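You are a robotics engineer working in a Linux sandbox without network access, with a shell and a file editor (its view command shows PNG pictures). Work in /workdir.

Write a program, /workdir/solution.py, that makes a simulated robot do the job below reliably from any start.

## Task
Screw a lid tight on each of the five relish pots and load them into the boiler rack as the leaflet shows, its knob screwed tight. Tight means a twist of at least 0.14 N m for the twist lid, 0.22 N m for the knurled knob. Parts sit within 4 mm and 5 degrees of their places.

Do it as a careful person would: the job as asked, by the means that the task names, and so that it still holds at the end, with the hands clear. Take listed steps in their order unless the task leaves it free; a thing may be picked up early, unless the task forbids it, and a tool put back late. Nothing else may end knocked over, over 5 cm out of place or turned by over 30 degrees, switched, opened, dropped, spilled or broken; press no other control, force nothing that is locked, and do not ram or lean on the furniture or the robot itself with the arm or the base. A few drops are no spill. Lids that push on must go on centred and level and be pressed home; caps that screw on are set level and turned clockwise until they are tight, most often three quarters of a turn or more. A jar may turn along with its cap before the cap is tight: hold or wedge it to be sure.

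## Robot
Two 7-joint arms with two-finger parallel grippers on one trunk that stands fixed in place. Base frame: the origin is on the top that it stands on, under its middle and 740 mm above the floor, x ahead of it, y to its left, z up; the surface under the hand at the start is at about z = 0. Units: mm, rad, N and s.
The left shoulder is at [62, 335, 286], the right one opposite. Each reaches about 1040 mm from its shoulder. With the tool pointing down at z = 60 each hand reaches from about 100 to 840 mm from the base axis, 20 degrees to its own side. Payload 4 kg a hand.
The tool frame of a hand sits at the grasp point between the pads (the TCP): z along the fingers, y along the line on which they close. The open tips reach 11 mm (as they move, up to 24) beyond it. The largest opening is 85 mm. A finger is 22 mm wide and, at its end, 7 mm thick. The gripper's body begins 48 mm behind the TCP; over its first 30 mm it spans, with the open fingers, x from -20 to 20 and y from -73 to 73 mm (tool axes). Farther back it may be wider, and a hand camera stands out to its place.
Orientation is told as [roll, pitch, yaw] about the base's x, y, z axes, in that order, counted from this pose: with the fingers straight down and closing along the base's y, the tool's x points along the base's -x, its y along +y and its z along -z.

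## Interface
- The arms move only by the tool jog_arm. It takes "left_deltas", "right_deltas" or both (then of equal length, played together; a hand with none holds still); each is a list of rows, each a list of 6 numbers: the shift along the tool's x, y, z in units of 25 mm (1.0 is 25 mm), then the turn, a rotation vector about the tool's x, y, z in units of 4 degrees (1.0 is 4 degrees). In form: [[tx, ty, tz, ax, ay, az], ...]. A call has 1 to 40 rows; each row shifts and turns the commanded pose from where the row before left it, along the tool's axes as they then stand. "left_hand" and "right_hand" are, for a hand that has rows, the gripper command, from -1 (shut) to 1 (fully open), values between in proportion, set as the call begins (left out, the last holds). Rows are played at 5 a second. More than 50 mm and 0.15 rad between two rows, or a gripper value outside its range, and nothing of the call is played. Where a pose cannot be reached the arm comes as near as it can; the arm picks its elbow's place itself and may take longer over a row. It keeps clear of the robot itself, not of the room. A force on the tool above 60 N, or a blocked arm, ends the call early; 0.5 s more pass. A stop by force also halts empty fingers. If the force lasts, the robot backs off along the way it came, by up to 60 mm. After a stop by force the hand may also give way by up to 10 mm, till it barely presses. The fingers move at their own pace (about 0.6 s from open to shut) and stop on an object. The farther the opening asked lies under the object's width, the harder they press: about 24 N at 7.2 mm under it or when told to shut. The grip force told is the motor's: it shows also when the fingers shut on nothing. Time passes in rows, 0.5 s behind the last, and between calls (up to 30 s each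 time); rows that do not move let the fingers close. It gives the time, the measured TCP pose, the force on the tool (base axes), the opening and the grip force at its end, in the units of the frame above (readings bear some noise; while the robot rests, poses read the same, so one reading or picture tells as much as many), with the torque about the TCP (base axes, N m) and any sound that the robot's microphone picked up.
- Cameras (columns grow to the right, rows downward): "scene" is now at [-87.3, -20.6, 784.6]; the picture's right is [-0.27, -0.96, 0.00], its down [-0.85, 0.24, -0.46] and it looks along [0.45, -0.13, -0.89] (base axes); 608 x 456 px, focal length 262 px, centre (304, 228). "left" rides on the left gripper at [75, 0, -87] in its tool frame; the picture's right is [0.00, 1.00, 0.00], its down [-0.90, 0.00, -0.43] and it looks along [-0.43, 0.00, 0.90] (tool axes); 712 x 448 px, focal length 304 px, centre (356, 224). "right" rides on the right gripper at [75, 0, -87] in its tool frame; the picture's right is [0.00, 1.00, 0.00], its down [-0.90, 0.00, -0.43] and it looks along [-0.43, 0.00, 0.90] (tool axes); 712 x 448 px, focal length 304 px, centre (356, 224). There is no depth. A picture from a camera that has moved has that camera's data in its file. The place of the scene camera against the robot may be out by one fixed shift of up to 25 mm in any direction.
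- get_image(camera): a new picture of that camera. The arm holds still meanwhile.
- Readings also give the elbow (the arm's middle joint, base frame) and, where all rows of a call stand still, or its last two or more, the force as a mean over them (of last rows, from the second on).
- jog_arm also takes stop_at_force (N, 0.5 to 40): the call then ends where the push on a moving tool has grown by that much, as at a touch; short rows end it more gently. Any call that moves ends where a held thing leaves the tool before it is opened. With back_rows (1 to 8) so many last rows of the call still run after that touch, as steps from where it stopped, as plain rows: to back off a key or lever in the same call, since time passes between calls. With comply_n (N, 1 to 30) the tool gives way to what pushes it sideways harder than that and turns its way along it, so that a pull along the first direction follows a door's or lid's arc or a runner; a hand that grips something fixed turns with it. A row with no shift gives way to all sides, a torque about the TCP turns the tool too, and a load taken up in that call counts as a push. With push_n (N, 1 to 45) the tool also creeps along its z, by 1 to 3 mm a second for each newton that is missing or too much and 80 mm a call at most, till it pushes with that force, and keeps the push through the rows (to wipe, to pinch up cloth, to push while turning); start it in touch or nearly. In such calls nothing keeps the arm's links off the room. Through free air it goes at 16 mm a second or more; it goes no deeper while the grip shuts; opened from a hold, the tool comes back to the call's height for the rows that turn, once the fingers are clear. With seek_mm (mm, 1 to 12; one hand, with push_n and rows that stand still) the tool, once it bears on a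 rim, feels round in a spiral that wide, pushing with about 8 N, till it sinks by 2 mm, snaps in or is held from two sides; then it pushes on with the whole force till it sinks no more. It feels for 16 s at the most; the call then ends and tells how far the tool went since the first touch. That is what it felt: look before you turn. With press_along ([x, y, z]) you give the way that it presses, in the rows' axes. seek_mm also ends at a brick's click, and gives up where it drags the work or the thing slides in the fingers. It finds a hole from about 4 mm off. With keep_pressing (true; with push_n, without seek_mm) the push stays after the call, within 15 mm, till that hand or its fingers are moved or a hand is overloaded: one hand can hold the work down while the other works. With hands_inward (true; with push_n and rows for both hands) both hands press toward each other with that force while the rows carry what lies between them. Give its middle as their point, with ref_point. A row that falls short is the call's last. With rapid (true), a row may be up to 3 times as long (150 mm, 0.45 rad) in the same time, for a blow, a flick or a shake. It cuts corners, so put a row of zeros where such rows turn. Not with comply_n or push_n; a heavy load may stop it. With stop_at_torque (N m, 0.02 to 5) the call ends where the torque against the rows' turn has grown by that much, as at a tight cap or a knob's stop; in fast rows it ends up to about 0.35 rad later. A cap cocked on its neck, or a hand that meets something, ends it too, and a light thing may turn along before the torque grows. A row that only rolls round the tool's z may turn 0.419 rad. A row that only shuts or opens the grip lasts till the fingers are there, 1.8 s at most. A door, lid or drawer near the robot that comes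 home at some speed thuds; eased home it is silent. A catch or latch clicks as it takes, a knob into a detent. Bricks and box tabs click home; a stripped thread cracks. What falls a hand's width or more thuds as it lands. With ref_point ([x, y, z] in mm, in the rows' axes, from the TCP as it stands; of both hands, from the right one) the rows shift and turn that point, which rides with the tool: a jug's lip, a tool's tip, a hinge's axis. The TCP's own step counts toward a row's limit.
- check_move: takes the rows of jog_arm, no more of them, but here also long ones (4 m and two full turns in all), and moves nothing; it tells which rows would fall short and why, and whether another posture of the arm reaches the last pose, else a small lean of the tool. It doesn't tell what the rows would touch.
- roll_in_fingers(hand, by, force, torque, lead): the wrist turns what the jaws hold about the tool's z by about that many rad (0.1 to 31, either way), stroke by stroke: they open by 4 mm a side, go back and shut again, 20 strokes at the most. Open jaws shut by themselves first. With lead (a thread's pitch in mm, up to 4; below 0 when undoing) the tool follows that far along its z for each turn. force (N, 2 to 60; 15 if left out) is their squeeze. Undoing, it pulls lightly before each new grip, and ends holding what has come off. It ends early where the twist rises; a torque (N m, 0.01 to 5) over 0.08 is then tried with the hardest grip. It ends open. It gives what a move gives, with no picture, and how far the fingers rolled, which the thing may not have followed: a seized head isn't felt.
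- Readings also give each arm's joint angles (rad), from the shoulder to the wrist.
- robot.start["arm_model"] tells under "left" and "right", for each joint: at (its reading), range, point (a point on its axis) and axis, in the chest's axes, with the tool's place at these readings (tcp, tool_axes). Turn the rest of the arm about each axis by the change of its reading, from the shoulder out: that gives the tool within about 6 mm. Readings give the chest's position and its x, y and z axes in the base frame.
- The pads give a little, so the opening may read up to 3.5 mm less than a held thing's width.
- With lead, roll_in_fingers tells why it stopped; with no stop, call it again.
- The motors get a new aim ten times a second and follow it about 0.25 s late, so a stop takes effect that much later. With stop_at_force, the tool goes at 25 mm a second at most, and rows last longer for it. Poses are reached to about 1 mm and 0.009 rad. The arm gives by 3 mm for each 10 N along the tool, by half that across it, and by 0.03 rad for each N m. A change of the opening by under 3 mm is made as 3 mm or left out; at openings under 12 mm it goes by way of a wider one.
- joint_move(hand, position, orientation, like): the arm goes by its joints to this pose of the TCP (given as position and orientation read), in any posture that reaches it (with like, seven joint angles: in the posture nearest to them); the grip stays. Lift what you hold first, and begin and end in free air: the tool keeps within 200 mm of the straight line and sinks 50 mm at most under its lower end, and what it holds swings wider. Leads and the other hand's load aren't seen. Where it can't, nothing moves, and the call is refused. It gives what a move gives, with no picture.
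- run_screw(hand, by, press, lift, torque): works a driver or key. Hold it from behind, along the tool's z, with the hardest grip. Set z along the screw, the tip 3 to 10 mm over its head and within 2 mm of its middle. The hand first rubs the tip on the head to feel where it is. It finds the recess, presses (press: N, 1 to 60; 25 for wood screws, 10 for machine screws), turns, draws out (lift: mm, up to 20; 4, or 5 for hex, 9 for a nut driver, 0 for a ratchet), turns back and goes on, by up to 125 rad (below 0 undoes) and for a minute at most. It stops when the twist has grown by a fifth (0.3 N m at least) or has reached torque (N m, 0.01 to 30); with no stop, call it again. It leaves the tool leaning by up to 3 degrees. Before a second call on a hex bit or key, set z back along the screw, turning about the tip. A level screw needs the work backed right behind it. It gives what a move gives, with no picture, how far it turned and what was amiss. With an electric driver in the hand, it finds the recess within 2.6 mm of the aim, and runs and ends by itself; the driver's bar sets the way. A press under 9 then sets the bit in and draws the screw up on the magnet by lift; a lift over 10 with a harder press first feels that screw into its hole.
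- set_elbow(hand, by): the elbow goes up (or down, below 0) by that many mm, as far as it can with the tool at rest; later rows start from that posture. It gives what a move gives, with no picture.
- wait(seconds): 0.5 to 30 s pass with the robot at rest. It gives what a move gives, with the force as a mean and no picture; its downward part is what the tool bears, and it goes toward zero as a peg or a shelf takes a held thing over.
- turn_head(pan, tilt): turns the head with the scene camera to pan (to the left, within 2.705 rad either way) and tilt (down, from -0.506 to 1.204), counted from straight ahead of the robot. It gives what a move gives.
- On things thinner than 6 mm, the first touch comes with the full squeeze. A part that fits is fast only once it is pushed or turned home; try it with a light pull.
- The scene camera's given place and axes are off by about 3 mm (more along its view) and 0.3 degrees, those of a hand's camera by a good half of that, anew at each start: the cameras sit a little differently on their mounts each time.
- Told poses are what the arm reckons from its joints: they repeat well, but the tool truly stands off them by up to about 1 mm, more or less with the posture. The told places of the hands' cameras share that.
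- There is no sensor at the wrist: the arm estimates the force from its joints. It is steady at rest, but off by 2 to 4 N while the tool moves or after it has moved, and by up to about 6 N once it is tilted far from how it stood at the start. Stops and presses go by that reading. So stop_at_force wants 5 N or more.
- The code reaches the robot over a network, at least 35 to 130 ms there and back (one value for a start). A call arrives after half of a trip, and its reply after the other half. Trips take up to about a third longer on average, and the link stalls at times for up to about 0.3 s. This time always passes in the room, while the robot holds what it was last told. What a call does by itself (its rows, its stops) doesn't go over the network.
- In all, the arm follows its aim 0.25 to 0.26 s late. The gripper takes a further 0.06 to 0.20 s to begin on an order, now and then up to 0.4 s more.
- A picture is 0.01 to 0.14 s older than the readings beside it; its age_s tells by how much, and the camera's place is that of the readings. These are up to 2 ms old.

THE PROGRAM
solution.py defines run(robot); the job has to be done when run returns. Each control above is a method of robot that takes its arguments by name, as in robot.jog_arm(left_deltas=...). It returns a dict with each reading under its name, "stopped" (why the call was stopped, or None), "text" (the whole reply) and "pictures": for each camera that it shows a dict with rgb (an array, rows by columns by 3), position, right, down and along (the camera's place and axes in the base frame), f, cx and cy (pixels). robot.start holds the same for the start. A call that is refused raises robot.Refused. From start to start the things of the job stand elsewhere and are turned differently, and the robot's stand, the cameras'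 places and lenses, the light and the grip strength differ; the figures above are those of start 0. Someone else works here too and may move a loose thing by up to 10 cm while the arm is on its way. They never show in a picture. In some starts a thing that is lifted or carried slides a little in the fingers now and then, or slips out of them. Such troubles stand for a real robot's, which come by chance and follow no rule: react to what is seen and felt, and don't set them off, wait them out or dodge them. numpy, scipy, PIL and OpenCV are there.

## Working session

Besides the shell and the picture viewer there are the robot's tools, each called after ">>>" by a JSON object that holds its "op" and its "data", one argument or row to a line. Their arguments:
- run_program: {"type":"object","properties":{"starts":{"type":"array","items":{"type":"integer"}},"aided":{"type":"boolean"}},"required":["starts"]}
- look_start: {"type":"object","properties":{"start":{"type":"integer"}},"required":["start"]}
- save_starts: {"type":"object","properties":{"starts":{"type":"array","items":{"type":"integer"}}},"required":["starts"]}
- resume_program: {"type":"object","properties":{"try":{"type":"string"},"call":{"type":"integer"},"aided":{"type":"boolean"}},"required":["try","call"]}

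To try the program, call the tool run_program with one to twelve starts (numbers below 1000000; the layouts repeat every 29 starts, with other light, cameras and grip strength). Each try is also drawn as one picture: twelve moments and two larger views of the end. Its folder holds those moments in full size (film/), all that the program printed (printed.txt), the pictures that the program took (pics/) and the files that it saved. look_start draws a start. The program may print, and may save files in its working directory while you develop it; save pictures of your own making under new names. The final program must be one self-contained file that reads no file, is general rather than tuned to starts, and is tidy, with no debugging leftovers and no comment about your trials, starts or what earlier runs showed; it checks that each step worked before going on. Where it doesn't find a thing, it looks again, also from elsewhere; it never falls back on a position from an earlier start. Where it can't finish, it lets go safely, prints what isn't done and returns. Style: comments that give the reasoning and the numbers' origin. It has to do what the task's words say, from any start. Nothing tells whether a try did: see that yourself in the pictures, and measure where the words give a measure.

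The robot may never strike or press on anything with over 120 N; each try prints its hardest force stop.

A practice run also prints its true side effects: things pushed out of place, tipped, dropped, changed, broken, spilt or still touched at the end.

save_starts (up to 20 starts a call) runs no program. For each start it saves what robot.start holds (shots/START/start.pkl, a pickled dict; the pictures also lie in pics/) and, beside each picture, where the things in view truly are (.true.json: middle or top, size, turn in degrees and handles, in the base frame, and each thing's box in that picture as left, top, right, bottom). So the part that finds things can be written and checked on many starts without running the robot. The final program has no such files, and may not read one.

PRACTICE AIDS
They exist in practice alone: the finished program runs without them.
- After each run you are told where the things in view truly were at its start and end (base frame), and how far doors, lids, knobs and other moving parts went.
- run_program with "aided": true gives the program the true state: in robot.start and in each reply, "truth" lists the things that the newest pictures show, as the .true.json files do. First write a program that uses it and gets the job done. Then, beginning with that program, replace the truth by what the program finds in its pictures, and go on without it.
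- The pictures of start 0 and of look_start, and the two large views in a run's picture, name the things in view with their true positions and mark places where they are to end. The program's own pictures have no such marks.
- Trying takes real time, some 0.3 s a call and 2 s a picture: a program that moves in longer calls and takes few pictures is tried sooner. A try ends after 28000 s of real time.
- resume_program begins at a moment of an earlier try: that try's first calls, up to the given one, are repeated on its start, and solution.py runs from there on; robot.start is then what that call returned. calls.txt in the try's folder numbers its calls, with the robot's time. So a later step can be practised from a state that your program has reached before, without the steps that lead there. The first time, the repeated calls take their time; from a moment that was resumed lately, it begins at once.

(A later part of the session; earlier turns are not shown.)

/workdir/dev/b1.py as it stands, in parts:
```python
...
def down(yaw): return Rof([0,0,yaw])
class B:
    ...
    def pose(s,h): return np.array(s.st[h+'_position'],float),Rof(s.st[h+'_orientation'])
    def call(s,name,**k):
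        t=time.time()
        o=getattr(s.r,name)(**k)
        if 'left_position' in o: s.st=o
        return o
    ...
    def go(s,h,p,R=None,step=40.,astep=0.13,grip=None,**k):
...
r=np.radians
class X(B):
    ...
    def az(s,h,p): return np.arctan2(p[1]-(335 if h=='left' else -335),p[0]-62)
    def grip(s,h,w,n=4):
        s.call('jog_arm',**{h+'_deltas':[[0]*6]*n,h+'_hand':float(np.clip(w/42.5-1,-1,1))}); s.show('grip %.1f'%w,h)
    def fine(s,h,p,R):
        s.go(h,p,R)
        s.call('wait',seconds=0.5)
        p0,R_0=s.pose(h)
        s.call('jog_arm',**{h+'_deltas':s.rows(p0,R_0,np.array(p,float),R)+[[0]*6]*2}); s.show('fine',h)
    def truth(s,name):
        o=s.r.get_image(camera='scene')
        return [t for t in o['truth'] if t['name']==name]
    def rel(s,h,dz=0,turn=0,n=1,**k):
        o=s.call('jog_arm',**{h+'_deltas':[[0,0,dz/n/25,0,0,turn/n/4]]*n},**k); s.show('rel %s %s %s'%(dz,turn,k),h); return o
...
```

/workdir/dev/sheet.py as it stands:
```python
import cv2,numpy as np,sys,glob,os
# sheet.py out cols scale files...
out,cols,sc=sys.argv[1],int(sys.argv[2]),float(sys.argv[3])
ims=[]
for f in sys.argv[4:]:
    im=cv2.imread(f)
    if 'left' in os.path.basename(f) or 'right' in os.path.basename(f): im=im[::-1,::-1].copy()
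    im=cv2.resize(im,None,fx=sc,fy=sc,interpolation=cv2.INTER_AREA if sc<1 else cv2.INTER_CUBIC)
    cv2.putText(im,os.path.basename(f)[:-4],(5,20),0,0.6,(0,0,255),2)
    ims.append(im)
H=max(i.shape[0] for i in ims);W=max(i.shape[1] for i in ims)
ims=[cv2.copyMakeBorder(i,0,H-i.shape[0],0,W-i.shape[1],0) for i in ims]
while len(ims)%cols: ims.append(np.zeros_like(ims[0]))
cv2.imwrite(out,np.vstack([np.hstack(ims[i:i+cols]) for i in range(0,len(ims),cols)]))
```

View /workdir/v/a.png

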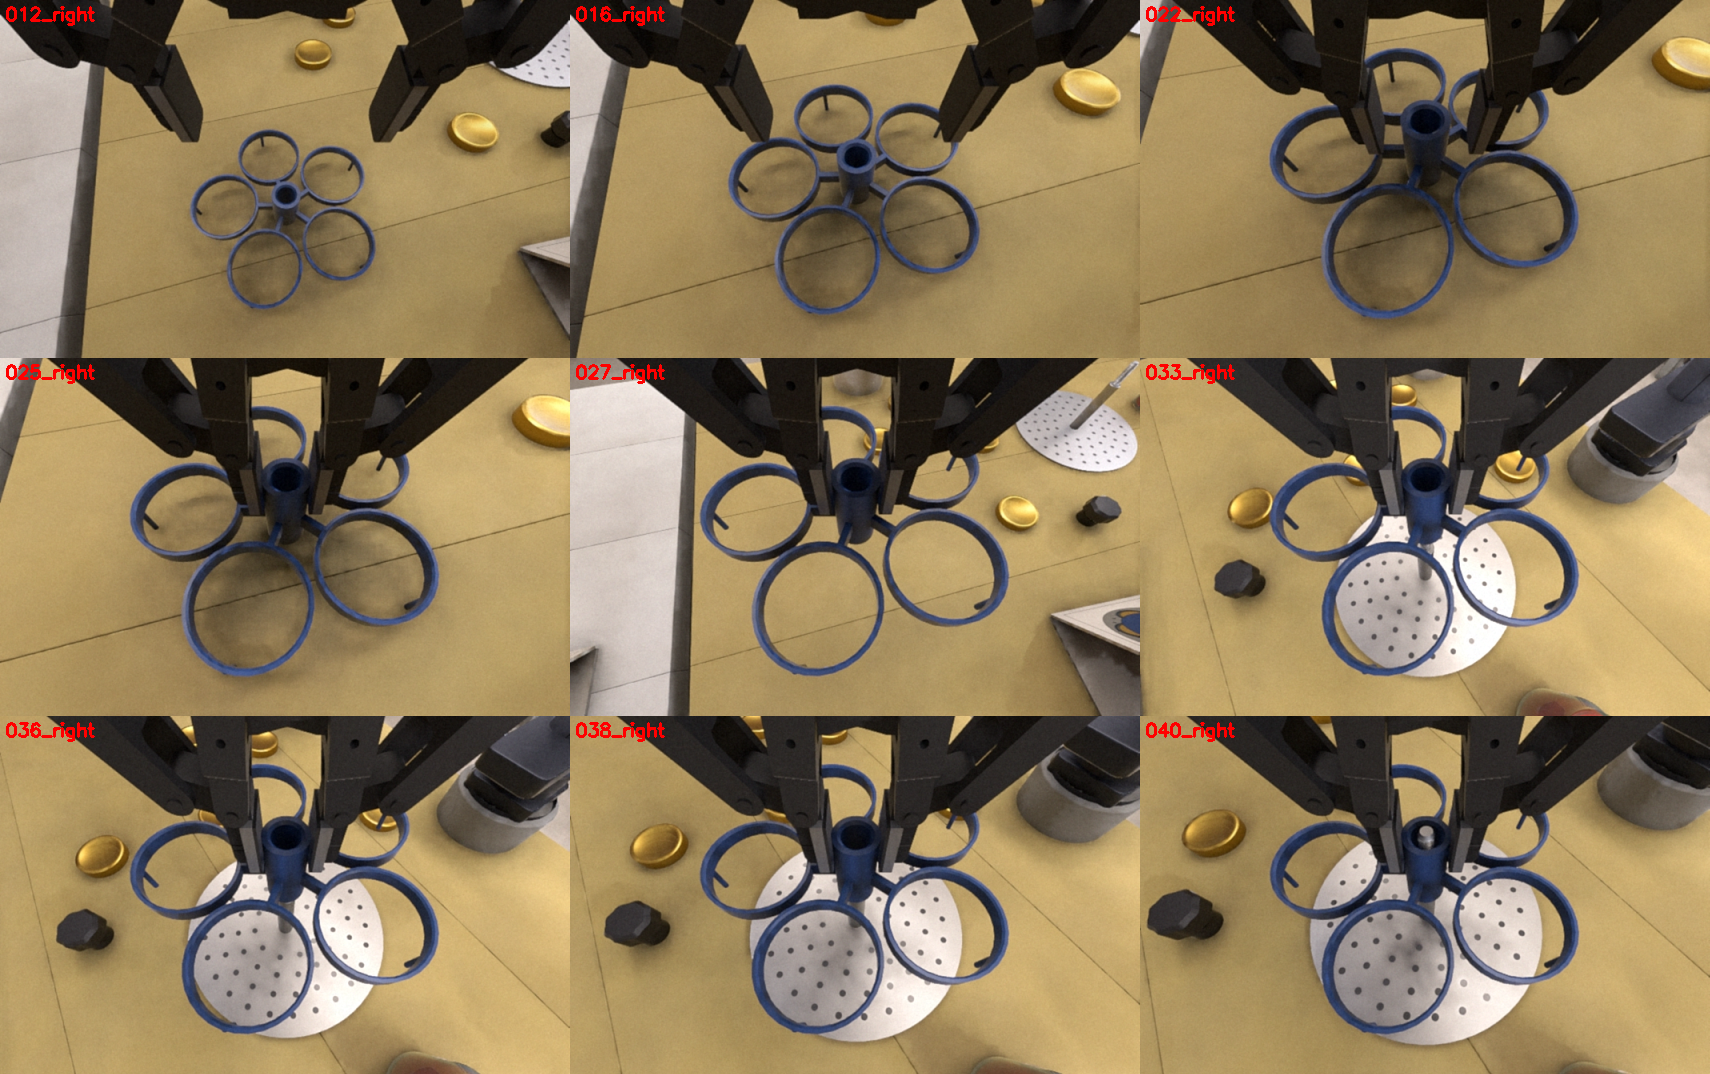

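View /workdir/runs/007_start27/film.png

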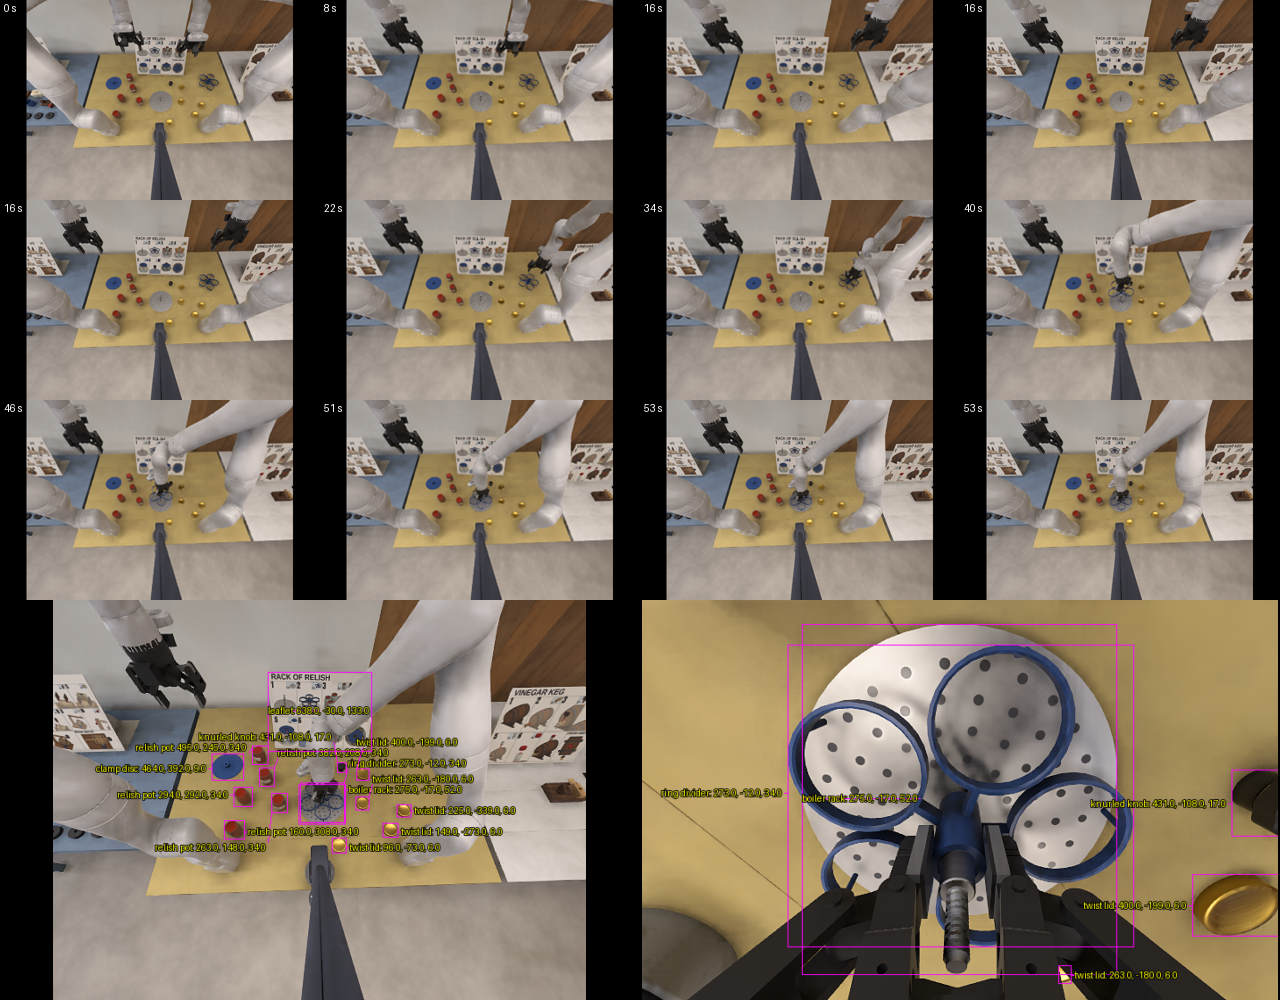

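```bash
cd /workdir && cat dev/b1.py > solution.py; cat >> solution.py <<'E'
def run(robot):
    b=X(robot)
    if 'left_position' not in b.st: b.call('wait',seconds=0.5)
    h='right'
    b.rel(h,dz=10,n=10,stop_at_force=6)
    b.grip(h,40)
    p,R=b.pose(h)
    b.go(h,[p[0],p[1],200]); b.grip(h,85); robot.get_image(camera=h)
    b.go(h,[350,-335,300],down(np.pi))
    rack=np.array(b.truth('boiler rack')[0]['centre'][:2])
    d=b.truth('ring divider')[0]; print(d)
    h='left'
    for k in range(5):
        pots=[np.array(t['centre'][:2]) for t in b.truth('relish pot') if np.hypot(*(t['centre'][:2]-rack))>90]
        c=pots[0]
        a=r(d['yaw']-90+72*k); ring=rack+56*np.array([np.cos(a),np.sin(a)])
        yaw=b.az(h,c)+np.pi
        b.go(h,[*c,220],down(yaw))
        b.fine(h,[*c,120],down(yaw)); robot.get_image(camera=h)
        b.grip(h,70)
        b.go(h,[*c,36+20.3],down(yaw))
        b.grip(h,46.5,6)
        b.go(h,[*c,190],down(yaw)); 
        if k==0: robot.get_image(camera=h)
        y0=b.az(h,ring)+np.pi
        yaw=y0+(a-y0+np.pi/2)%np.pi-np.pi/2
        b.go(h,[*ring,190],down(yaw))
        b.fine(h,[*ring,56.3+38],down(yaw)); 
        if k in (0,4): robot.get_image(camera=h)
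        o=b.rel(h,dz=40,n=14,stop_at_force=6)
        b.grip(h,61)
        if k in (4,): robot.get_image(camera=h)
        b.go(h,[*ring,200],down(yaw))
    b.grip(h,85); robot.get_image(camera=h)
    b.go(h,[350,335,300],down(np.pi))
    print(robot.get_image(camera='scene')['truth'])
E
```

```text
(no output)
```

>>> {"op": "resume_program", "data": {
  "try": "runs/007_start27",
  "call": 36,
  "aided": true
}}

```text
start 27: the program ran to its end; ended at 193 s after 101 calls; force stops 0; side effects: none; picture: runs/008_start27/film.png
truly, at the start (base frame, mm): boiler rack middle [275.0, -17.0, 52.0], turned -97.0 degrees; ring divider middle [444.0, -432.0, 26.0], turned 129.0 degrees; relish pot middle [382.0, 208.0, 34.0], turned -89.0 degrees; relish pot middle [263.0, 148.0, 34.0], turned -80.0 degrees; relish pot middle [160.0, 308.0, 34.0], turned 108.0 degrees; relish pot middle [294.0, 292.0, 34.0], turned 100.0 degrees; relish pot middle [495.0, 245.0, 34.0], turned -122.0 degrees; clamp disc middle [464.0, 392.0, 9.0], turned 25.0 degrees; twist lid middle [225.0, -339.0, 6.0], turned 179.0 degrees; twist lid middle [149.0, -273.0, 6.0], turned -85.0 degrees; twist lid middle [263.0, -180.0, 6.0], turned -108.0 degrees; twist lid middle [400.0, -199.0, 6.0], turned -76.0 degrees; twist lid middle [96.0, -73.0, 6.0], turned -108.0 degrees; knurled knob middle [431.0, -108.0, 17.0], turned 166.0 degrees; leaflet middle [638.0, -30.0, 133.0], turned -94.0 degrees
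truly, at the end (base frame, mm): boiler rack middle [275.0, -17.0, 52.0], turned -97.0 degrees; ring divider middle [273.0, -11.0, 30.0], turned -160.0 degrees; relish pot middle [256.0, 36.0, 38.0], turned -137.0 degrees; relish pot middle [219.0, -20.0, 38.0], turned -31.0 degrees; relish pot middle [160.0, 308.0, 34.0], turned 108.0 degrees; relish pot middle [294.0, 292.0, 34.0], turned 100.0 degrees; relish pot middle [495.0, 245.0, 34.0], turned -122.0 degrees; clamp disc middle [464.0, 392.0, 9.0], turned 25.0 degrees; twist lid middle [225.0, -339.0, 6.0], turned 179.0 degrees; twist lid middle [149.0, -273.0, 6.0], turned -85.0 degrees; twist lid middle [263.0, -180.0, 6.0], turned -108.0 degrees; twist lid middle [400.0, -199.0, 6.0], turned -76.0 degrees; twist lid middle [96.0, -73.0, 6.0], turned -108.0 degrees; knurled knob middle [431.0, -108.0, 17.0], turned 166.0 degrees
.7] [-0.004, 0.002, -2.48] F [-0.7, 0.1, 2.9] T [0.14, -0.07, 0.16] w 46.9 0.1  []
   grip 61.0 186.3 [319.3, 18.0, 53.7] [-0.004, 0.002, -2.48] F [-1.0, 0.2, 2.6] T [0.16, -0.05, 0.15] w 61.6 0.1  []
go left [319.1  17.5 200. ] err [-0.5  0.   1. ] [-0.17  0.11  0.09] None t 188.0 F [-1.3, -0.4, 2.0] T [0.21, -0.13, -0.18] w 61.6 0.1
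   grip 85.0 189.7 [318.7, 17.5, 200.8] [0.003, 0.002, -2.48] F [-1.4, -0.4, 2.2] T [0.2, -0.16, -0.18] w 85.1 0.1  []
go left [350. 335. 300.] err [-1.   1.3 -1.2] [-0.17  0.11  0.02] None t 192.4 F [0.5, -0.6, 0.5] T [0.25, 0.05, 0.06] w 85.1 0.0
[{'name': 'boiler rack', 'centre': [275.0, -17.0, 52.0], 'size': [188.0, 188.0, 103.0], 'yaw': -97.0, 'tilt': 0, 'foot_top_z': [0.0, 103.0]}, {'name': 'ring divider', 'centre': [273.0, -11.0, 30.0], 'size': [169.0, 165.0, 52.0], 'yaw': -160.0, 'tilt': 0, 'foot_top_z': [4.0, 56.0]}, {'name': 'relish pot', 'centre': [256.0, 36.0, 38.0], 'size': [54.0, 54.0, 68.0], 'yaw': -137.0, 'tilt': 0, 'foot_top_z': [4.0, 72.0]}, {'name': 'relish pot', 'centre': [219.0, -20.0, 38.0], 'size': [54.0, 54.0, 68.0], 'yaw': -31.0, 'tilt': 0, 'foot_top_z': [4.0, 72.0]}, {'name': 'relish pot', 'centre': [160.0, 308.0, 34.0], 'size': [54.0, 54.0, 68.0], 'yaw': 108.0, 'tilt': 0, 'foot_top_z': [0.0, 68.0]}, {'name': 'relish pot', 'centre': [294.0, 292.0, 34.0], 'size': [54.0, 54.0, 68.0], 'yaw': 100.0, 'tilt': 0, 'foot_top_z': [0.0, 68.0]}, {'name': 'relish pot', 'centre': [495.0, 245.0, 34.0], 'size': [54.0, 54.0, 68.0], 'yaw': -122.0, 'tilt': 0, 'foot_top_z': [0.0, 68.0]}, {'name': 'clamp disc', 'centre': [464.0, 392.0, 9.0], 'size': [139.0, 139.0, 18.0], 'yaw': 25.0, 'tilt': 0, 'foot_top_z': [0.0, 18.0]}, {'name': 'twist lid', 'centre': [225.0, -339.0, 6.0], 'size': [53.0, 53.0, 11.0], 'yaw': 179.0, 'tilt': 0, 'foot_top_z': [0.0, 11.0]}, {'name': 'twist lid', 'centre': [149.0, -273.0, 6.0], 'size': [53.0, 53.0, 11.0], 'yaw': -85.0, 'tilt': 0, 'foot_top_z': [0.0, 11.0]}, {'name': 'twist lid', 'centre': [263.0, -180.0, 6.0], 'size': [53.0, 53.0, 11.0], 'yaw': -108.0, 'tilt': 0, 'foot_top_z': [0.0, 11.0]}, {'name': 'twist lid', 'centre': [400.0, -199.0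, 6.0], 'size': [53.0, 53.0, 11.0], 'yaw': -76.0, 'tilt': 0, 'foot_top_z': [0.0, 11.0]}, {'name': 'twist lid', 'centre': [96.0, -73.0, 6.0], 'size': [53.0, 53.0, 11.0], 'yaw': -108.0, 'tilt': 0, 'foot_top_z': [0.0, 11.0]}, {'name': 'knurled knob', 'centre': [431.0, -108.0, 17.0], 'size': [36.0, 36.0, 33.0], 'yaw': 166.0, 'tilt': 0, 'foot_top_z': [0.0, 33.0]}]
```

```bash
cd /workdir && head -48 runs/008_start27/printed.txt | cut -c1-190; F=($(ls runs/008_start27/pics/*left.png | grep -v 000_)); python3 dev/sheet.py v/a.png 3 0.8 ${F[@]:0:6}
```

```text
   rel 10 0 {'stop_at_force': 6} 55.1 [275.1, -16.7, 59.5] [0.0, -0.003, -2.159] F [0.2, -0.2, 1.0] T [0.17, -0.01, 0.12] w 24.9 42.5 stopped in row 8 (right hand): the force on the tool cha
   grip 40.0 57.2 [275.1, -16.7, 59.4] [0.0, -0.004, -2.158] F [0.1, -0.2, 1.7] T [0.09, 0.01, 0.11] w 40.0 0.1  []
go right [275.1 -16.7 200. ] err [ 0.4 -0.7 -1.1] [0. 0. 0.] None t 59.4 F [-0.5, -0.2, 0.8] T [0.11, -0.07, 0.27] w 40.0 0.1
   grip 85.0 61.2 [274.8, -17.1, 199.1] [0.0, -0.004, -2.158] F [-1.1, -0.7, 0.3] T [0.15, -0.13, 0.27] w 85.1 0.0  []
go right [ 350. -335.  300.] err [-0.5 -0.7  0.7] [0.11 0.4  0.21] None t 64.0 F [1.1, 0.8, -1.5] T [-0.03, 0.2, 0.11] w 85.1 0.0
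{'name': 'ring divider', 'centre': [273.0, -11.0, 30.0], 'size': [169.0, 165.0, 52.0], 'yaw': -160.0, 'tilt': 0, 'foot_top_z': [4.0, 56.0]}
go left [382. 208. 220.] err [-0.1 -0.2 -0.1] [ 0.11  0.11 -0.13] None t 66.4 F [0.2, 2.2, 1.1] T [-0.22, 0.17, -0.12] w 85.1 0.0
go left [382. 208. 120.] err [-0.6  0.1  0.3] [ 0.   -0.17  0.33] None t 67.7 F [1.4, 1.2, 1.4] T [-0.1, 0.23, 0.08] w 85.1 0.0
   fine 70.0 [382.6, 208.2, 119.9] [0.0, -0.002, 2.768] F [-0.4, -0.8, 1.3] T [0.2, -0.06, 0.12] w 85.1 0.0  []
   grip 70.0 71.8 [382.6, 208.2, 119.9] [0.0, -0.002, 2.768] F [-0.5, -0.7, 1.2] T [0.2, -0.09, 0.12] w 70.4 0.2  []
go left [382.  208.   56.3] err [-0.2 -0.3 -1. ] [-0.29  0.11  0.27] None t 72.8 F [-0.7, 1.0, 3.3] T [-0.06, 0.1, 0.04] w 70.4 0.1
   grip 46.5 75.1 [381.9, 207.7, 55.8] [0.005, 0.003, 2.761] F [-0.6, 0.1, 3.6] T [0.04, 0.12, 0.03] w 53.9 33.1  []
go left [382. 208. 190.] err [-0.1 -0.8  0.7] [ 0.11 -0.34 -0.24] None t 76.5 F [1.2, -0.1, -3.5] T [0.12, 0.19, -0.17] w 53.9 32.6
go left [255.8  35.6 190. ] err [-0.8 -0.1 -1.5] [ 0.29  0.17 -0.01] None t 78.7 F [0.6, 0.0, -0.2] T [0.11, 0.1, -0.04] w 53.9 32.9
go left [255.8  35.6  94.3] err [0.7 0.7 0.1] [0.17 0.   0.28] None t 80.0 F [-0.9, -0.4, 0.4] T [0.21, -0.27, 0.18] w 53.9 32.9
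   fine 82.3 [255.8, 36.2, 94.1] [0.005, -0.003, 1.923] F [0.9, -0.3, 0.4] T [0.08, 0.01, 0.24] w 53.9 33.0  []
   rel 40 0 {'stop_at_force': 6} 86.0 [255.9, 36.2, 60.0] [0.005, -0.003, 1.923] F [1.4, -2.3, 0.5] T [0.35, 0.15, 0.18] w 53.9 32.9 stopped in row 14 (left hand): the force on the tool chan
   grip 61.0 87.6 [255.7, 35.3, 59.9] [0.005, -0.003, 1.923] F [1.1, -1.9, 1.7] T [0.25, 0.24, 0.1] w 61.2 0.0  []
go left [255.8  35.6 200. ] err [-0.5  0.6 -0.1] [-0.11  0.17 -0.24] None t 89.1 F [-0.4, 1.2, -0.9] T [-0.1, 0.2, -0.13] w 61.2 0.0
go left [263. 148. 220.] err [0.9 0.6 0.1] [0.17 0.52 0.36] None t 90.7 F [1.1, -2.9, 2.7] T [0.61, 0.01, 0.09] w 61.2 0.0
go left [263. 148. 120.] err [-0.5 -0.2  0.3] [-0.17 -0.52 -0.04] None t 91.9 F [-0.5, -0.9, 1.2] T [0.26, 0.0, 0.23] w 61.2 0.1
   fine 94.2 [262.9, 148.0, 119.3] [-0.004, -0.002, 2.393] F [0.0, -1.4, 2.3] T [0.37, 0.09, 0.22] w 61.2 0.0  []
   grip 70.0 96.0 [263.0, 148.0, 119.3] [-0.004, -0.002, 2.393] F [0.0, -1.5, 2.3] T [0.37, 0.09, 0.24] w 70.0 0.0  []
go left [263.  148.   56.3] err [-0.1 -0.5  0.1] [ 0.11 -0.17 -0.04] None t 97.1 F [0.3, -1.0, 2.0] T [0.16, 0.24, 0.12] w 70.0 0.0
   grip 46.5 99.3 [263.0, 148.2, 56.8] [0.003, 0.005, 2.393] F [1.1, -2.0, 2.9] T [0.29, 0.3, 0.0] w 53.7 24.9  []
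go left [263. 148. 190.] err [ 0.1 -1.   0. ] [-0.   -0.29 -0.04] None t 100.9 F [-1.0, -1.6, -1.3] T [0.24, -0.05, 0.05] w 52.8 23.8
go left [219. -19. 190.] err [-0.1 -0.1 -0.5] [-0.29  0.11  0.19] None t 102.9 F [1.5, 0.0, -0.5] T [0.05, 0.16, 0.16] w 52.8 23.1
go left [219.  -19.   94.3] err [0.2 0.9 0. ] [0.23 0.17 0.19] None t 104.2 F [1.0, -0.8, 1.8] T [0.26, 0.16, 0.19] w 52.8 23.2
   fine 106.6 [219.1, -19.6, 93.7] [-0.005, -0.007, -3.102] F [0.6, -0.2, 0.4] T [0.19, 0.05, -0.01] w 52.8 23.2  []
   rel 40 0 {'stop_at_force': 6} 109.5 [219.0, -19.6, 66.4] [-0.005, -0.007, -3.102] F [0.3, -1.9, -1.9] T [0.26, 0.12, 0.16] w 52.8 23.2 stopped in row 11 (left hand): the force on the tool
   grip 61.0 111.1 [219.0, -19.7, 66.4] [-0.005, -0.007, -3.102] F [0.5, -1.6, 0.1] T [0.25, 0.17, 0.14] w 61.6 0.0  []
go left [219. -19. 200.] err [-1.   1.4 -0.3] [-0.17  0.12 -0.33] None t 112.7 F [0.7, -0.4, 1.2] T [0.06, 0.09, 0.05] w 61.6 0.1
go left [160. 308. 220.] err [2.4 0.2 0.2] [-0.17 -0.12  0.5 ] None t 115.9 F [0.8, -2.0, 1.4] T [0.3, 0.18, -0.05] w 61.6 0.0
go left [160. 308. 120.] err [ 1.7  0.1 96.8] [ 0.   -0.17  0.44] None t 116.7 F [1.6, -0.7, 2.9] T [0.1, 0.35, 0.14] w 61.6 0.2
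   fine 118.7 [161.9, 308.0, 217.0] [0.0, -0.003, 2.865] F [1.7, -0.9, 2.9] T [0.14, 0.34, 0.13] w 61.6 0.1  []
   grip 70.0 120.5 [161.9, 308.0, 216.9] [0.0, -0.003, 2.865] F [1.5, -0.7, 2.8] T [0.09, 0.31, 0.13] w 70.4 0.0  []
go left [160.  308.   56.3] err [  1.9   0.  160.6] [ 0.   -0.17  0.44] None t 121.3 F [1.6, -0.9, 3.0] T [0.13, 0.33, 0.13] w 70.4 0.1
   grip 46.5 123.3 [161.9, 308.0, 216.9] [0.0, -0.003, 2.865] F [1.7, -0.9, 2.8] T [0.12, 0.34, 0.13] w 46.4 0.0  []
go left [160. 308. 190.] err [ 1.9  0.  26.9] [ 0.   -0.17  0.44] None t 124.2 F [1.6, -0.8, 2.9] T [0.11, 0.34, 0.12] w 46.4 0.0
go left [259.6 -70.8 190. ] err [ 1.  -0.3  0.8] [ 0.23  0.06 -0.31] None t 127.5 F [0.3, 0.4, 2.4] T [-0.02, 0.28, 0.11] w 46.4 0.0
go left [259.6 -70.8  94.3] err [0.6 0.2 0.2] [ 0.11 -0.11  0.09] None t 128.7 F [0.8, -0.4, 2.8] T [0.15, 0.2, -0.09] w 46.4 0.1
   fine 131.1 [259.4, -70.6, 93.7] [0.005, 0.002, 1.29] F [2.1, -1.0, 2.8] T [0.27, 0.44, -0.04] w 46.4 0.0  []
   rel 40 0 {'stop_at_force': 6} 134.5 [259.8, -70.8, 53.4] [0.005, 0.002, 1.29] F [-1.0, -0.4, 5.5] T [0.25, -0.14, 0.05] w 46.9 0.9  []
   grip 61.0 136.3 [259.7, -70.7, 53.4] [0.003, 0.002, 1.288] F [-0.9, -0.2, 4.7] T [0.31, -0.08, 0.06] w 61.6 0.0  []
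go left [259.6 -70.8 200. ] err [-0.5  0.2  0.4] [-0.06 -0.11 -0.31] None t 138.1 F [1.4, -2.2, 1.2] T [0.44, 0.27, 0.05] w 61.6 0.0
go left [160. 308. 220.] err [ 0.1 -1.6 -0.7] [-0.    0.29  0.5 ] None t 141.5 F [-0.4, -1.7, 1.9] T [0.29, -0.01, 0.0] w 61.6 0.0
go left [160. 308. 120.] err [ 0.7 -1.4 97.8] [0.34 0.12 0.62] None t 142.3 F [-1.3, -1.3, 2.5] T [0.28, -0.21, 0.09] w 61.6 0.1
   fine 144.3 [160.9, 306.5, 217.9] [-0.006, 0.003, 2.862] F [-1.1, -1.1, 2.6] T [0.23, -0.2, 0.1] w 61.6 0.0  []
```

View /workdir/v/a.png

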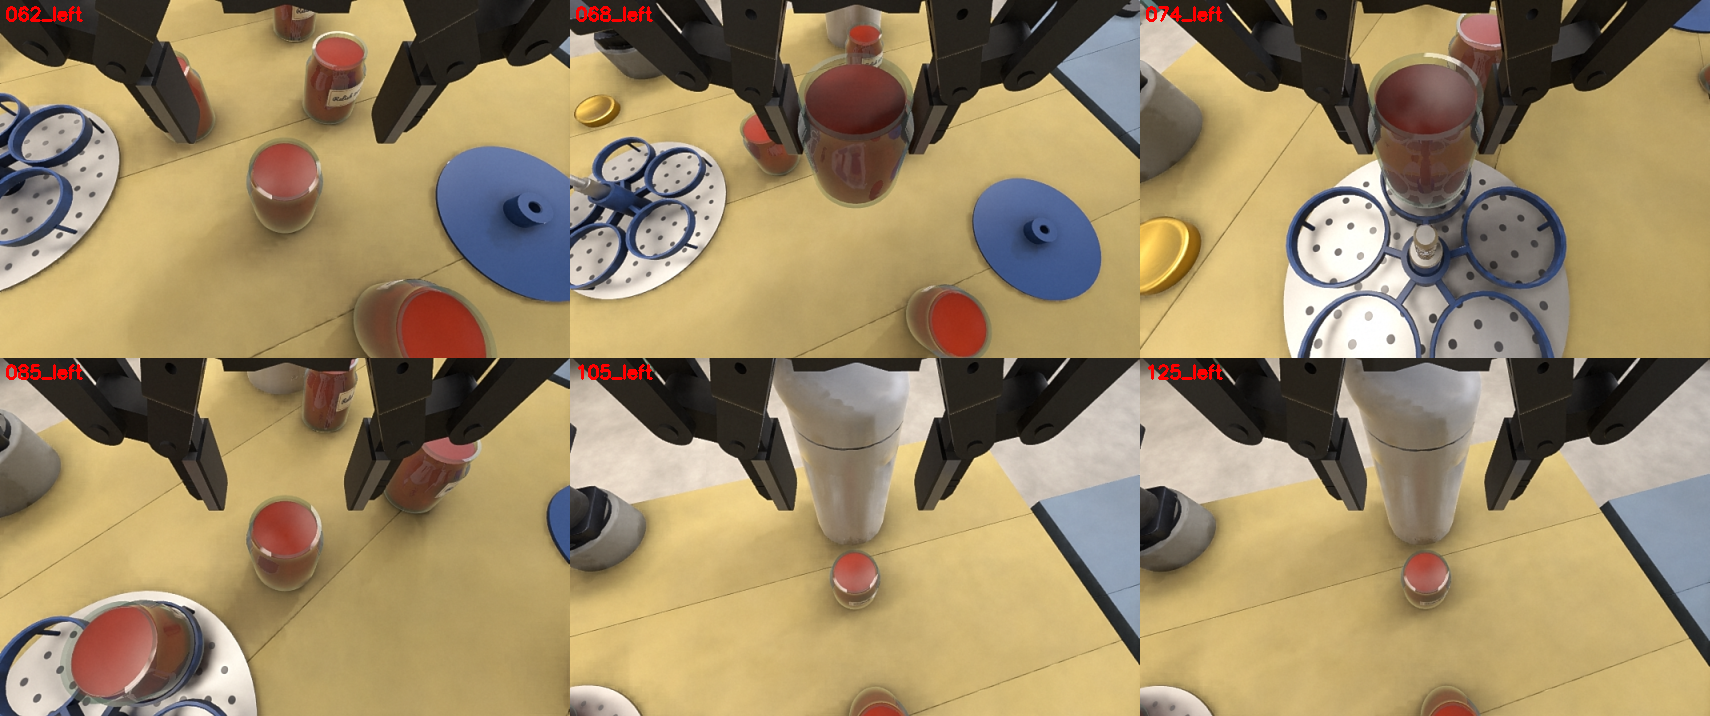

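```bash
cd /workdir && grep -n -E " 11[0-3]\.[0-9] s" runs/008_start27/calls.txt; cat dev/b1.py > solution.py; cat >> solution.py <<'E'
def run(robot):
    b=X(robot)
    def near(c,rad=20):
        print('      ',[(t['name'],t['centre'],t['yaw'],t['tilt']) for t in b.st['truth'] if np.hypot(*(np.array(t['centre'][:2])-c))<rad])
    b.go('left',[350,335,300],down(np.pi))
    h='right'
    c=np.array([263.,-180]); pot=np.array([219.,-20])
    yaw=b.az(h,c)+np.pi
    b.go(h,[*c,220],down(yaw))
    b.fine(h,[*c,80],down(yaw)); robot.get_image(camera=h)
    b.grip(h,70)
    b.fine(h,[*c,1.5+20.4],down(yaw))
    b.grip(h,0,6)
    b.go(h,[*c,140],down(yaw)); robot.get_image(camera=h)
    yaw=b.az(h,pot)+np.pi+r(140)
    b.go(h,[*pot,140],down(yaw)); print(b.st[h+'_joint angles'])
    b.fine(h,[*pot,21.9+78],down(yaw)); robot.get_image(camera=h)
    b.truth('x')
    o=b.rel(h,dz=20,n=14,stop_at_force=6); near(pot); near(np.array([275,-17]))
    for k in range(14):
        b.rel(h,turn=20,n=4,push_n=10); near(pot)
    robot.get_image(camera=h)
    print(b.st[h+'_joint angles'])
E
```

```text
79:79 111.1 s jog_arm
80:80 112.7 s jog_arm
81:81 112.8 s get_image
```

>>> {"op": "resume_program", "data": {
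  "try": "runs/008_start27",
  "call": 80,
  "aided": true
}}

```text
start 27: the program ran to its end; ended at 164 s after 35 calls; force stops 0; side effects: sk twist2 is still touched; picture: runs/009_start27/film.png
truly, at the start (base frame, mm): boiler rack middle [275.0, -17.0, 52.0], turned -97.0 degrees; ring divider middle [444.0, -432.0, 26.0], turned 129.0 degrees; relish pot middle [382.0, 208.0, 34.0], turned -89.0 degrees; relish pot middle [263.0, 148.0, 34.0], turned -80.0 degrees; relish pot middle [160.0, 308.0, 34.0], turned 108.0 degrees; relish pot middle [294.0, 292.0, 34.0], turned 100.0 degrees; relish pot middle [495.0, 245.0, 34.0], turned -122.0 degrees; clamp disc middle [464.0, 392.0, 9.0], turned 25.0 degrees; twist lid middle [225.0, -339.0, 6.0], turned 179.0 degrees; twist lid middle [149.0, -273.0, 6.0], turned -85.0 degrees; twist lid middle [263.0, -180.0, 6.0], turned -108.0 degrees; twist lid middle [400.0, -199.0, 6.0], turned -76.0 degrees; twist lid middle [96.0, -73.0, 6.0], turned -108.0 degrees; knurled knob middle [431.0, -108.0, 17.0], turned 166.0 degrees; leaflet middle [638.0, -30.0, 133.0], turned -94.0 degrees
truly, at the end (base frame, mm): boiler rack middle [275.0, -16.0, 52.0], turned -98.0 degrees; ring divider middle [273.0, -12.0, 30.0], turned -159.0 degrees; relish pot middle [256.0, 36.0, 38.0], turned -137.0 degrees; relish pot middle [219.0, -19.0, 38.0], turned -140.0 degrees; relish pot middle [160.0, 308.0, 34.0], turned 108.0 degrees; relish pot middle [294.0, 292.0, 34.0], turned 100.0 degrees; relish pot middle [495.0, 245.0, 34.0], turned -122.0 degrees; clamp disc middle [464.0, 392.0, 9.0], turned 25.0 degrees; twist lid middle [225.0, -339.0, 6.0], turned 179.0 degrees; twist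 lid middle [149.0, -273.0, 6.0], turned -85.0 degrees; twist lid middle [219.0, -19.0, 69.0], turned 138.0 degrees; twist lid middle [400.0, -199.0, 6.0], turned -76.0 degrees; twist lid middle [96.0, -73.0, 6.0], turned -108.0 degrees; knurled knob middle [431.0, -108.0, 17.0], turned 166.0 degrees; leaflet middle [638.0, -30.0, 133.0], turned -94.0 degrees
pot', [219.0, -20.0, 38.0], -35.0, 0), ('twist lid', [219.0, -20.0, 70.0], -22.0, 0)]
   rel 0 20 {'push_n': 10} 150.3 [219.6, -19.6, 86.2] [0.004, 0.0, -1.327] F [0.0, -2.7, 10.0] T [0.23, 0.18, 0.33] w 51.7 41.7  []
       [('relish pot', [219.0, -20.0, 38.0], -36.0, 0), ('twist lid', [219.0, -20.0, 70.0], -42.0, 0)]
   rel 0 20 {'push_n': 10} 151.7 [219.9, -19.7, 85.7] [0.003, 0.0, -1.679] F [-1.1, -3.2, 10.0] T [0.09, -0.05, 0.25] w 51.7 41.9  []
       [('relish pot', [219.0, -20.0, 38.0], -36.0, 0), ('twist lid', [219.0, -20.0, 70.0], -62.0, 0)]
   rel 0 20 {'push_n': 10} 153.2 [220.0, -19.6, 85.4] [0.004, 0.0, -2.025] F [-0.6, -2.8, 9.2] T [0.25, 0.04, 0.24] w 51.7 41.8  []
       [('relish pot', [220.0, -20.0, 38.0], -36.0, 0), ('twist lid', [219.0, -20.0, 69.0], -82.0, 0)]
   rel 0 20 {'push_n': 10} 154.6 [219.9, -19.4, 85.3] [0.004, 0.002, -2.374] F [-0.6, -3.6, 9.2] T [0.2, 0.04, 0.4] w 51.7 41.7  []
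       [('relish pot', [219.0, -20.0, 38.0], -36.0, 0), ('twist lid', [219.0, -20.0, 69.0], -102.0, 0)]
   rel 0 20 {'push_n': 10} 156.1 [220.3, -19.3, 85.1] [0.0, 0.003, -2.719] F [0.3, -2.6, 9.7] T [0.07, -0.18, 0.18] w 51.7 41.7  []
       [('relish pot', [220.0, -20.0, 38.0], -44.0, 0), ('twist lid', [220.0, -20.0, 69.0], -122.0, 0)]
   rel 0 20 {'push_n': 10} 157.6 [220.8, -19.6, 84.9] [0.0, 0.004, -3.068] F [1.0, -2.3, 11.3] T [0.04, 0.05, 0.3] w 51.7 41.7  []
       [('relish pot', [220.0, -20.0, 38.0], -61.0, 0), ('twist lid', [220.0, -20.0, 69.0], -142.0, 0)]
   rel 0 20 {'push_n': 10} 159.0 [219.7, -19.8, 84.8] [-0.002, 0.002, 2.862] F [-1.1, -2.6, 10.4] T [0.07, -0.03, 0.29] w 51.7 41.5  []
       [('relish pot', [219.0, -20.0, 38.0], -81.0, 0), ('twist lid', [219.0, -20.0, 69.0], -162.0, 0)]
   rel 0 20 {'push_n': 10} 160.6 [219.9, -19.7, 84.7] [-0.003, 0.003, 2.517] F [1.0, -1.8, 8.6] T [0.1, 0.07, 0.44] w 51.7 42.0  []
       [('relish pot', [219.0, -20.0, 38.0], -100.0, 0), ('twist lid', [219.0, -20.0, 69.0], 178.0, 0)]
   rel 0 20 {'push_n': 10} 162.1 [220.4, -18.8, 84.7] [-0.002, 0.0, 2.164] F [-0.4, -1.7, 12.0] T [0.16, -0.02, 0.29] w 51.7 42.0  []
       [('relish pot', [220.0, -19.0, 38.0], -120.0, 0), ('twist lid', [220.0, -19.0, 69.0], 158.0, 0)]
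   rel 0 20 {'push_n': 10} 163.5 [219.9, -19.1, 84.7] [-0.002, 0.0, 1.815] F [-1.3, -0.3, 8.9] T [0.11, 0.08, 0.32] w 51.7 42.3  []
       [('relish pot', [219.0, -19.0, 38.0], -140.0, 0), ('twist lid', [219.0, -19.0, 69.0], 138.0, 0)]
[1.459, 0.485, 0.49, 2.152, -0.405, 0.59, -2.004]
```

```bash
cd /workdir; D=$(ls -d runs/* | tail -1); echo $D; cat $D/printed.txt | cut -c1-230; F=($(ls $D/pics/*right.png | tail -4)); python3 dev/sheet.py v/a.png 2 1 ${F[@]}
```

```text
runs/009_start27
go left [350. 335. 300.] err [-0.8 -1.2  1.2] [ 0.29 -0.   -0.21] None t 116.6 F [1.0, -1.7, 1.9] T [0.37, 0.16, -0.03] w 60.7 0.0
go right [ 263. -180.  220.] err [-0.5  0.3  0. ] [-0.29  0.   -0.15] None t 118.4 F [-0.3, -0.9, 1.1] T [0.28, 0.0, 0.12] w 85.1 0.0
go right [ 263. -180.   80.] err [-0.1  0.2  0.3] [ 0.4  -0.11 -0.1 ] None t 119.9 F [0.3, -0.7, -1.2] T [0.16, 0.03, 0.19] w 85.1 0.1
   fine 122.3 [263.0, -179.4, 79.4] [-0.005, 0.0, -2.485] F [-0.2, -0.2, 0.7] T [0.12, -0.05, 0.19] w 85.1 0.0  []
   grip 70.0 124.1 [263.2, -180.4, 79.2] [-0.005, 0.0, -2.485] F [-1.1, 0.5, 0.8] T [0.02, -0.13, 0.24] w 70.4 0.1  []
go right [ 263.  -180.    21.9] err [ 0.1 -0.1  0.4] [-0.11 -0.11  0.13] None t 125.1 F [-1.5, -1.6, 0.4] T [0.35, -0.18, 0.29] w 70.4 0.1
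   fine 127.5 [263.1, -179.9, 21.8] [0.003, 0.002, -2.487] F [0.4, -1.4, -0.7] T [0.4, 0.14, 0.28] w 70.4 0.0  []
   grip 0.0 129.6 [263.2, -179.9, 21.8] [0.003, 0.002, -2.487] F [0.4, -1.5, -0.6] T [0.41, 0.14, 0.28] w 51.7 42.2  []
go right [ 263. -180.  140.] err [0.7 0.4 0.6] [ 0.23 -0.17  0.25] None t 130.8 F [-0.2, -1.6, 1.8] T [0.26, 0.01, 0.26] w 51.7 42.3
go right [219. -20. 140.] err [-1.   0.2  0.1] [ 0.   0.  -0.1] None t 136.3 F [0.5, -0.2, -0.2] T [0.13, 0.07, 0.27] w 51.7 41.8
[0.372, 0.548, -1.012, 2.053, 0.614, 0.876, 1.819]
go right [219.  -20.   99.9] err [-0.5 -0.7 -0.5] [ 0.   0.  -0.1] None t 137.7 F [-1.1, -0.9, -0.1] T [0.15, -0.07, 0.2] w 51.7 41.4
   fine 140.2 [219.6, -19.5, 99.4] [0.0, 0.0, 0.41] F [-0.1, 0.1, 0.5] T [0.05, 0.02, 0.2] w 51.7 42.2  []
   rel 20 0 {'stop_at_force': 6} 143.2 [219.3, -20.4, 87.9] [0.002, 0.0, 0.41] F [0.1, -0.8, 1.1] T [0.11, 0.06, 0.18] w 51.7 41.7 stopped in row 10 (right hand): the force on the tool changed by as much as was asked; the []
       [('relish pot', [219.0, -21.0, 38.0], -35.0, 0), ('twist lid', [219.0, -20.0, 72.0], 58.0, 0)]
       [('boiler rack', [275.0, -17.0, 52.0], -97.0, 0), ('ring divider', [273.0, -12.0, 30.0], -160.0, 0)]
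   rel 0 20 {'push_n': 10} 144.6 [219.5, -20.3, 87.4] [0.002, 0.002, 0.065] F [-1.0, -3.8, 13.0] T [0.21, 0.2, 0.27] w 51.7 42.0  []
       [('relish pot', [219.0, -20.0, 38.0], -35.0, 0), ('twist lid', [219.0, -20.0, 71.0], 38.0, 0)]
   rel 0 20 {'push_n': 10} 146.0 [219.7, -20.2, 87.2] [0.002, 0.0, -0.283] F [-0.6, -1.6, 9.5] T [-0.02, -0.03, 0.18] w 51.7 42.0  []
       [('relish pot', [219.0, -20.0, 38.0], -35.0, 0), ('twist lid', [219.0, -20.0, 71.0], 18.0, 0)]
   rel 0 20 {'push_n': 10} 147.4 [219.7, -20.1, 86.9] [0.002, 0.0, -0.632] F [-1.3, -2.1, 9.1] T [0.16, -0.03, 0.23] w 51.7 41.2  []
       [('relish pot', [219.0, -20.0, 38.0], -35.0, 0), ('twist lid', [219.0, -20.0, 71.0], -2.0, 0)]
   rel 0 20 {'push_n': 10} 148.9 [219.5, -19.8, 86.5] [0.004, 0.0, -0.981] F [-0.5, -2.3, 8.2] T [0.24, 0.11, 0.28] w 51.7 41.8  []
       [('relish pot', [219.0, -20.0, 38.0], -35.0, 0), ('twist lid', [219.0, -20.0, 70.0], -22.0, 0)]
   rel 0 20 {'push_n': 10} 150.3 [219.6, -19.6, 86.2] [0.004, 0.0, -1.327] F [0.0, -2.7, 10.0] T [0.23, 0.18, 0.33] w 51.7 41.7  []
       [('relish pot', [219.0, -20.0, 38.0], -36.0, 0), ('twist lid', [219.0, -20.0, 70.0], -42.0, 0)]
   rel 0 20 {'push_n': 10} 151.7 [219.9, -19.7, 85.7] [0.003, 0.0, -1.679] F [-1.1, -3.2, 10.0] T [0.09, -0.05, 0.25] w 51.7 41.9  []
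       [('relish pot', [219.0, -20.0, 38.0], -36.0, 0), ('twist lid', [219.0, -20.0, 70.0], -62.0, 0)]
   rel 0 20 {'push_n': 10} 153.2 [220.0, -19.6, 85.4] [0.004, 0.0, -2.025] F [-0.6, -2.8, 9.2] T [0.25, 0.04, 0.24] w 51.7 41.8  []
       [('relish pot', [220.0, -20.0, 38.0], -36.0, 0), ('twist lid', [219.0, -20.0, 69.0], -82.0, 0)]
   rel 0 20 {'push_n': 10} 154.6 [219.9, -19.4, 85.3] [0.004, 0.002, -2.374] F [-0.6, -3.6, 9.2] T [0.2, 0.04, 0.4] w 51.7 41.7  []
       [('relish pot', [219.0, -20.0, 38.0], -36.0, 0), ('twist lid', [219.0, -20.0, 69.0], -102.0, 0)]
   rel 0 20 {'push_n': 10} 156.1 [220.3, -19.3, 85.1] [0.0, 0.003, -2.719] F [0.3, -2.6, 9.7] T [0.07, -0.18, 0.18] w 51.7 41.7  []
       [('relish pot', [220.0, -20.0, 38.0], -44.0, 0), ('twist lid', [220.0, -20.0, 69.0], -122.0, 0)]
   rel 0 20 {'push_n': 10} 157.6 [220.8, -19.6, 84.9] [0.0, 0.004, -3.068] F [1.0, -2.3, 11.3] T [0.04, 0.05, 0.3] w 51.7 41.7  []
       [('relish pot', [220.0, -20.0, 38.0], -61.0, 0), ('twist lid', [220.0, -20.0, 69.0], -142.0, 0)]
   rel 0 20 {'push_n': 10} 159.0 [219.7, -19.8, 84.8] [-0.002, 0.002, 2.862] F [-1.1, -2.6, 10.4] T [0.07, -0.03, 0.29] w 51.7 41.5  []
       [('relish pot', [219.0, -20.0, 38.0], -81.0, 0), ('twist lid', [219.0, -20.0, 69.0], -162.0, 0)]
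   rel 0 20 {'push_n': 10} 160.6 [219.9, -19.7, 84.7] [-0.003, 0.003, 2.517] F [1.0, -1.8, 8.6] T [0.1, 0.07, 0.44] w 51.7 42.0  []
       [('relish pot', [219.0, -20.0, 38.0], -100.0, 0), ('twist lid', [219.0, -20.0, 69.0], 178.0, 0)]
   rel 0 20 {'push_n': 10} 162.1 [220.4, -18.8, 84.7] [-0.002, 0.0, 2.164] F [-0.4, -1.7, 12.0] T [0.16, -0.02, 0.29] w 51.7 42.0  []
       [('relish pot', [220.0, -19.0, 38.0], -120.0, 0), ('twist lid', [220.0, -19.0, 69.0], 158.0, 0)]
   rel 0 20 {'push_n': 10} 163.5 [219.9, -19.1, 84.7] [-0.002, 0.0, 1.815] F [-1.3, -0.3, 8.9] T [0.11, 0.08, 0.32] w 51.7 42.3  []
       [('relish pot', [219.0, -19.0, 38.0], -140.0, 0), ('twist lid', [219.0, -19.0, 69.0], 138.0, 0)]
[1.459, 0.485, 0.49, 2.152, -0.405, 0.59, -2.004]
```

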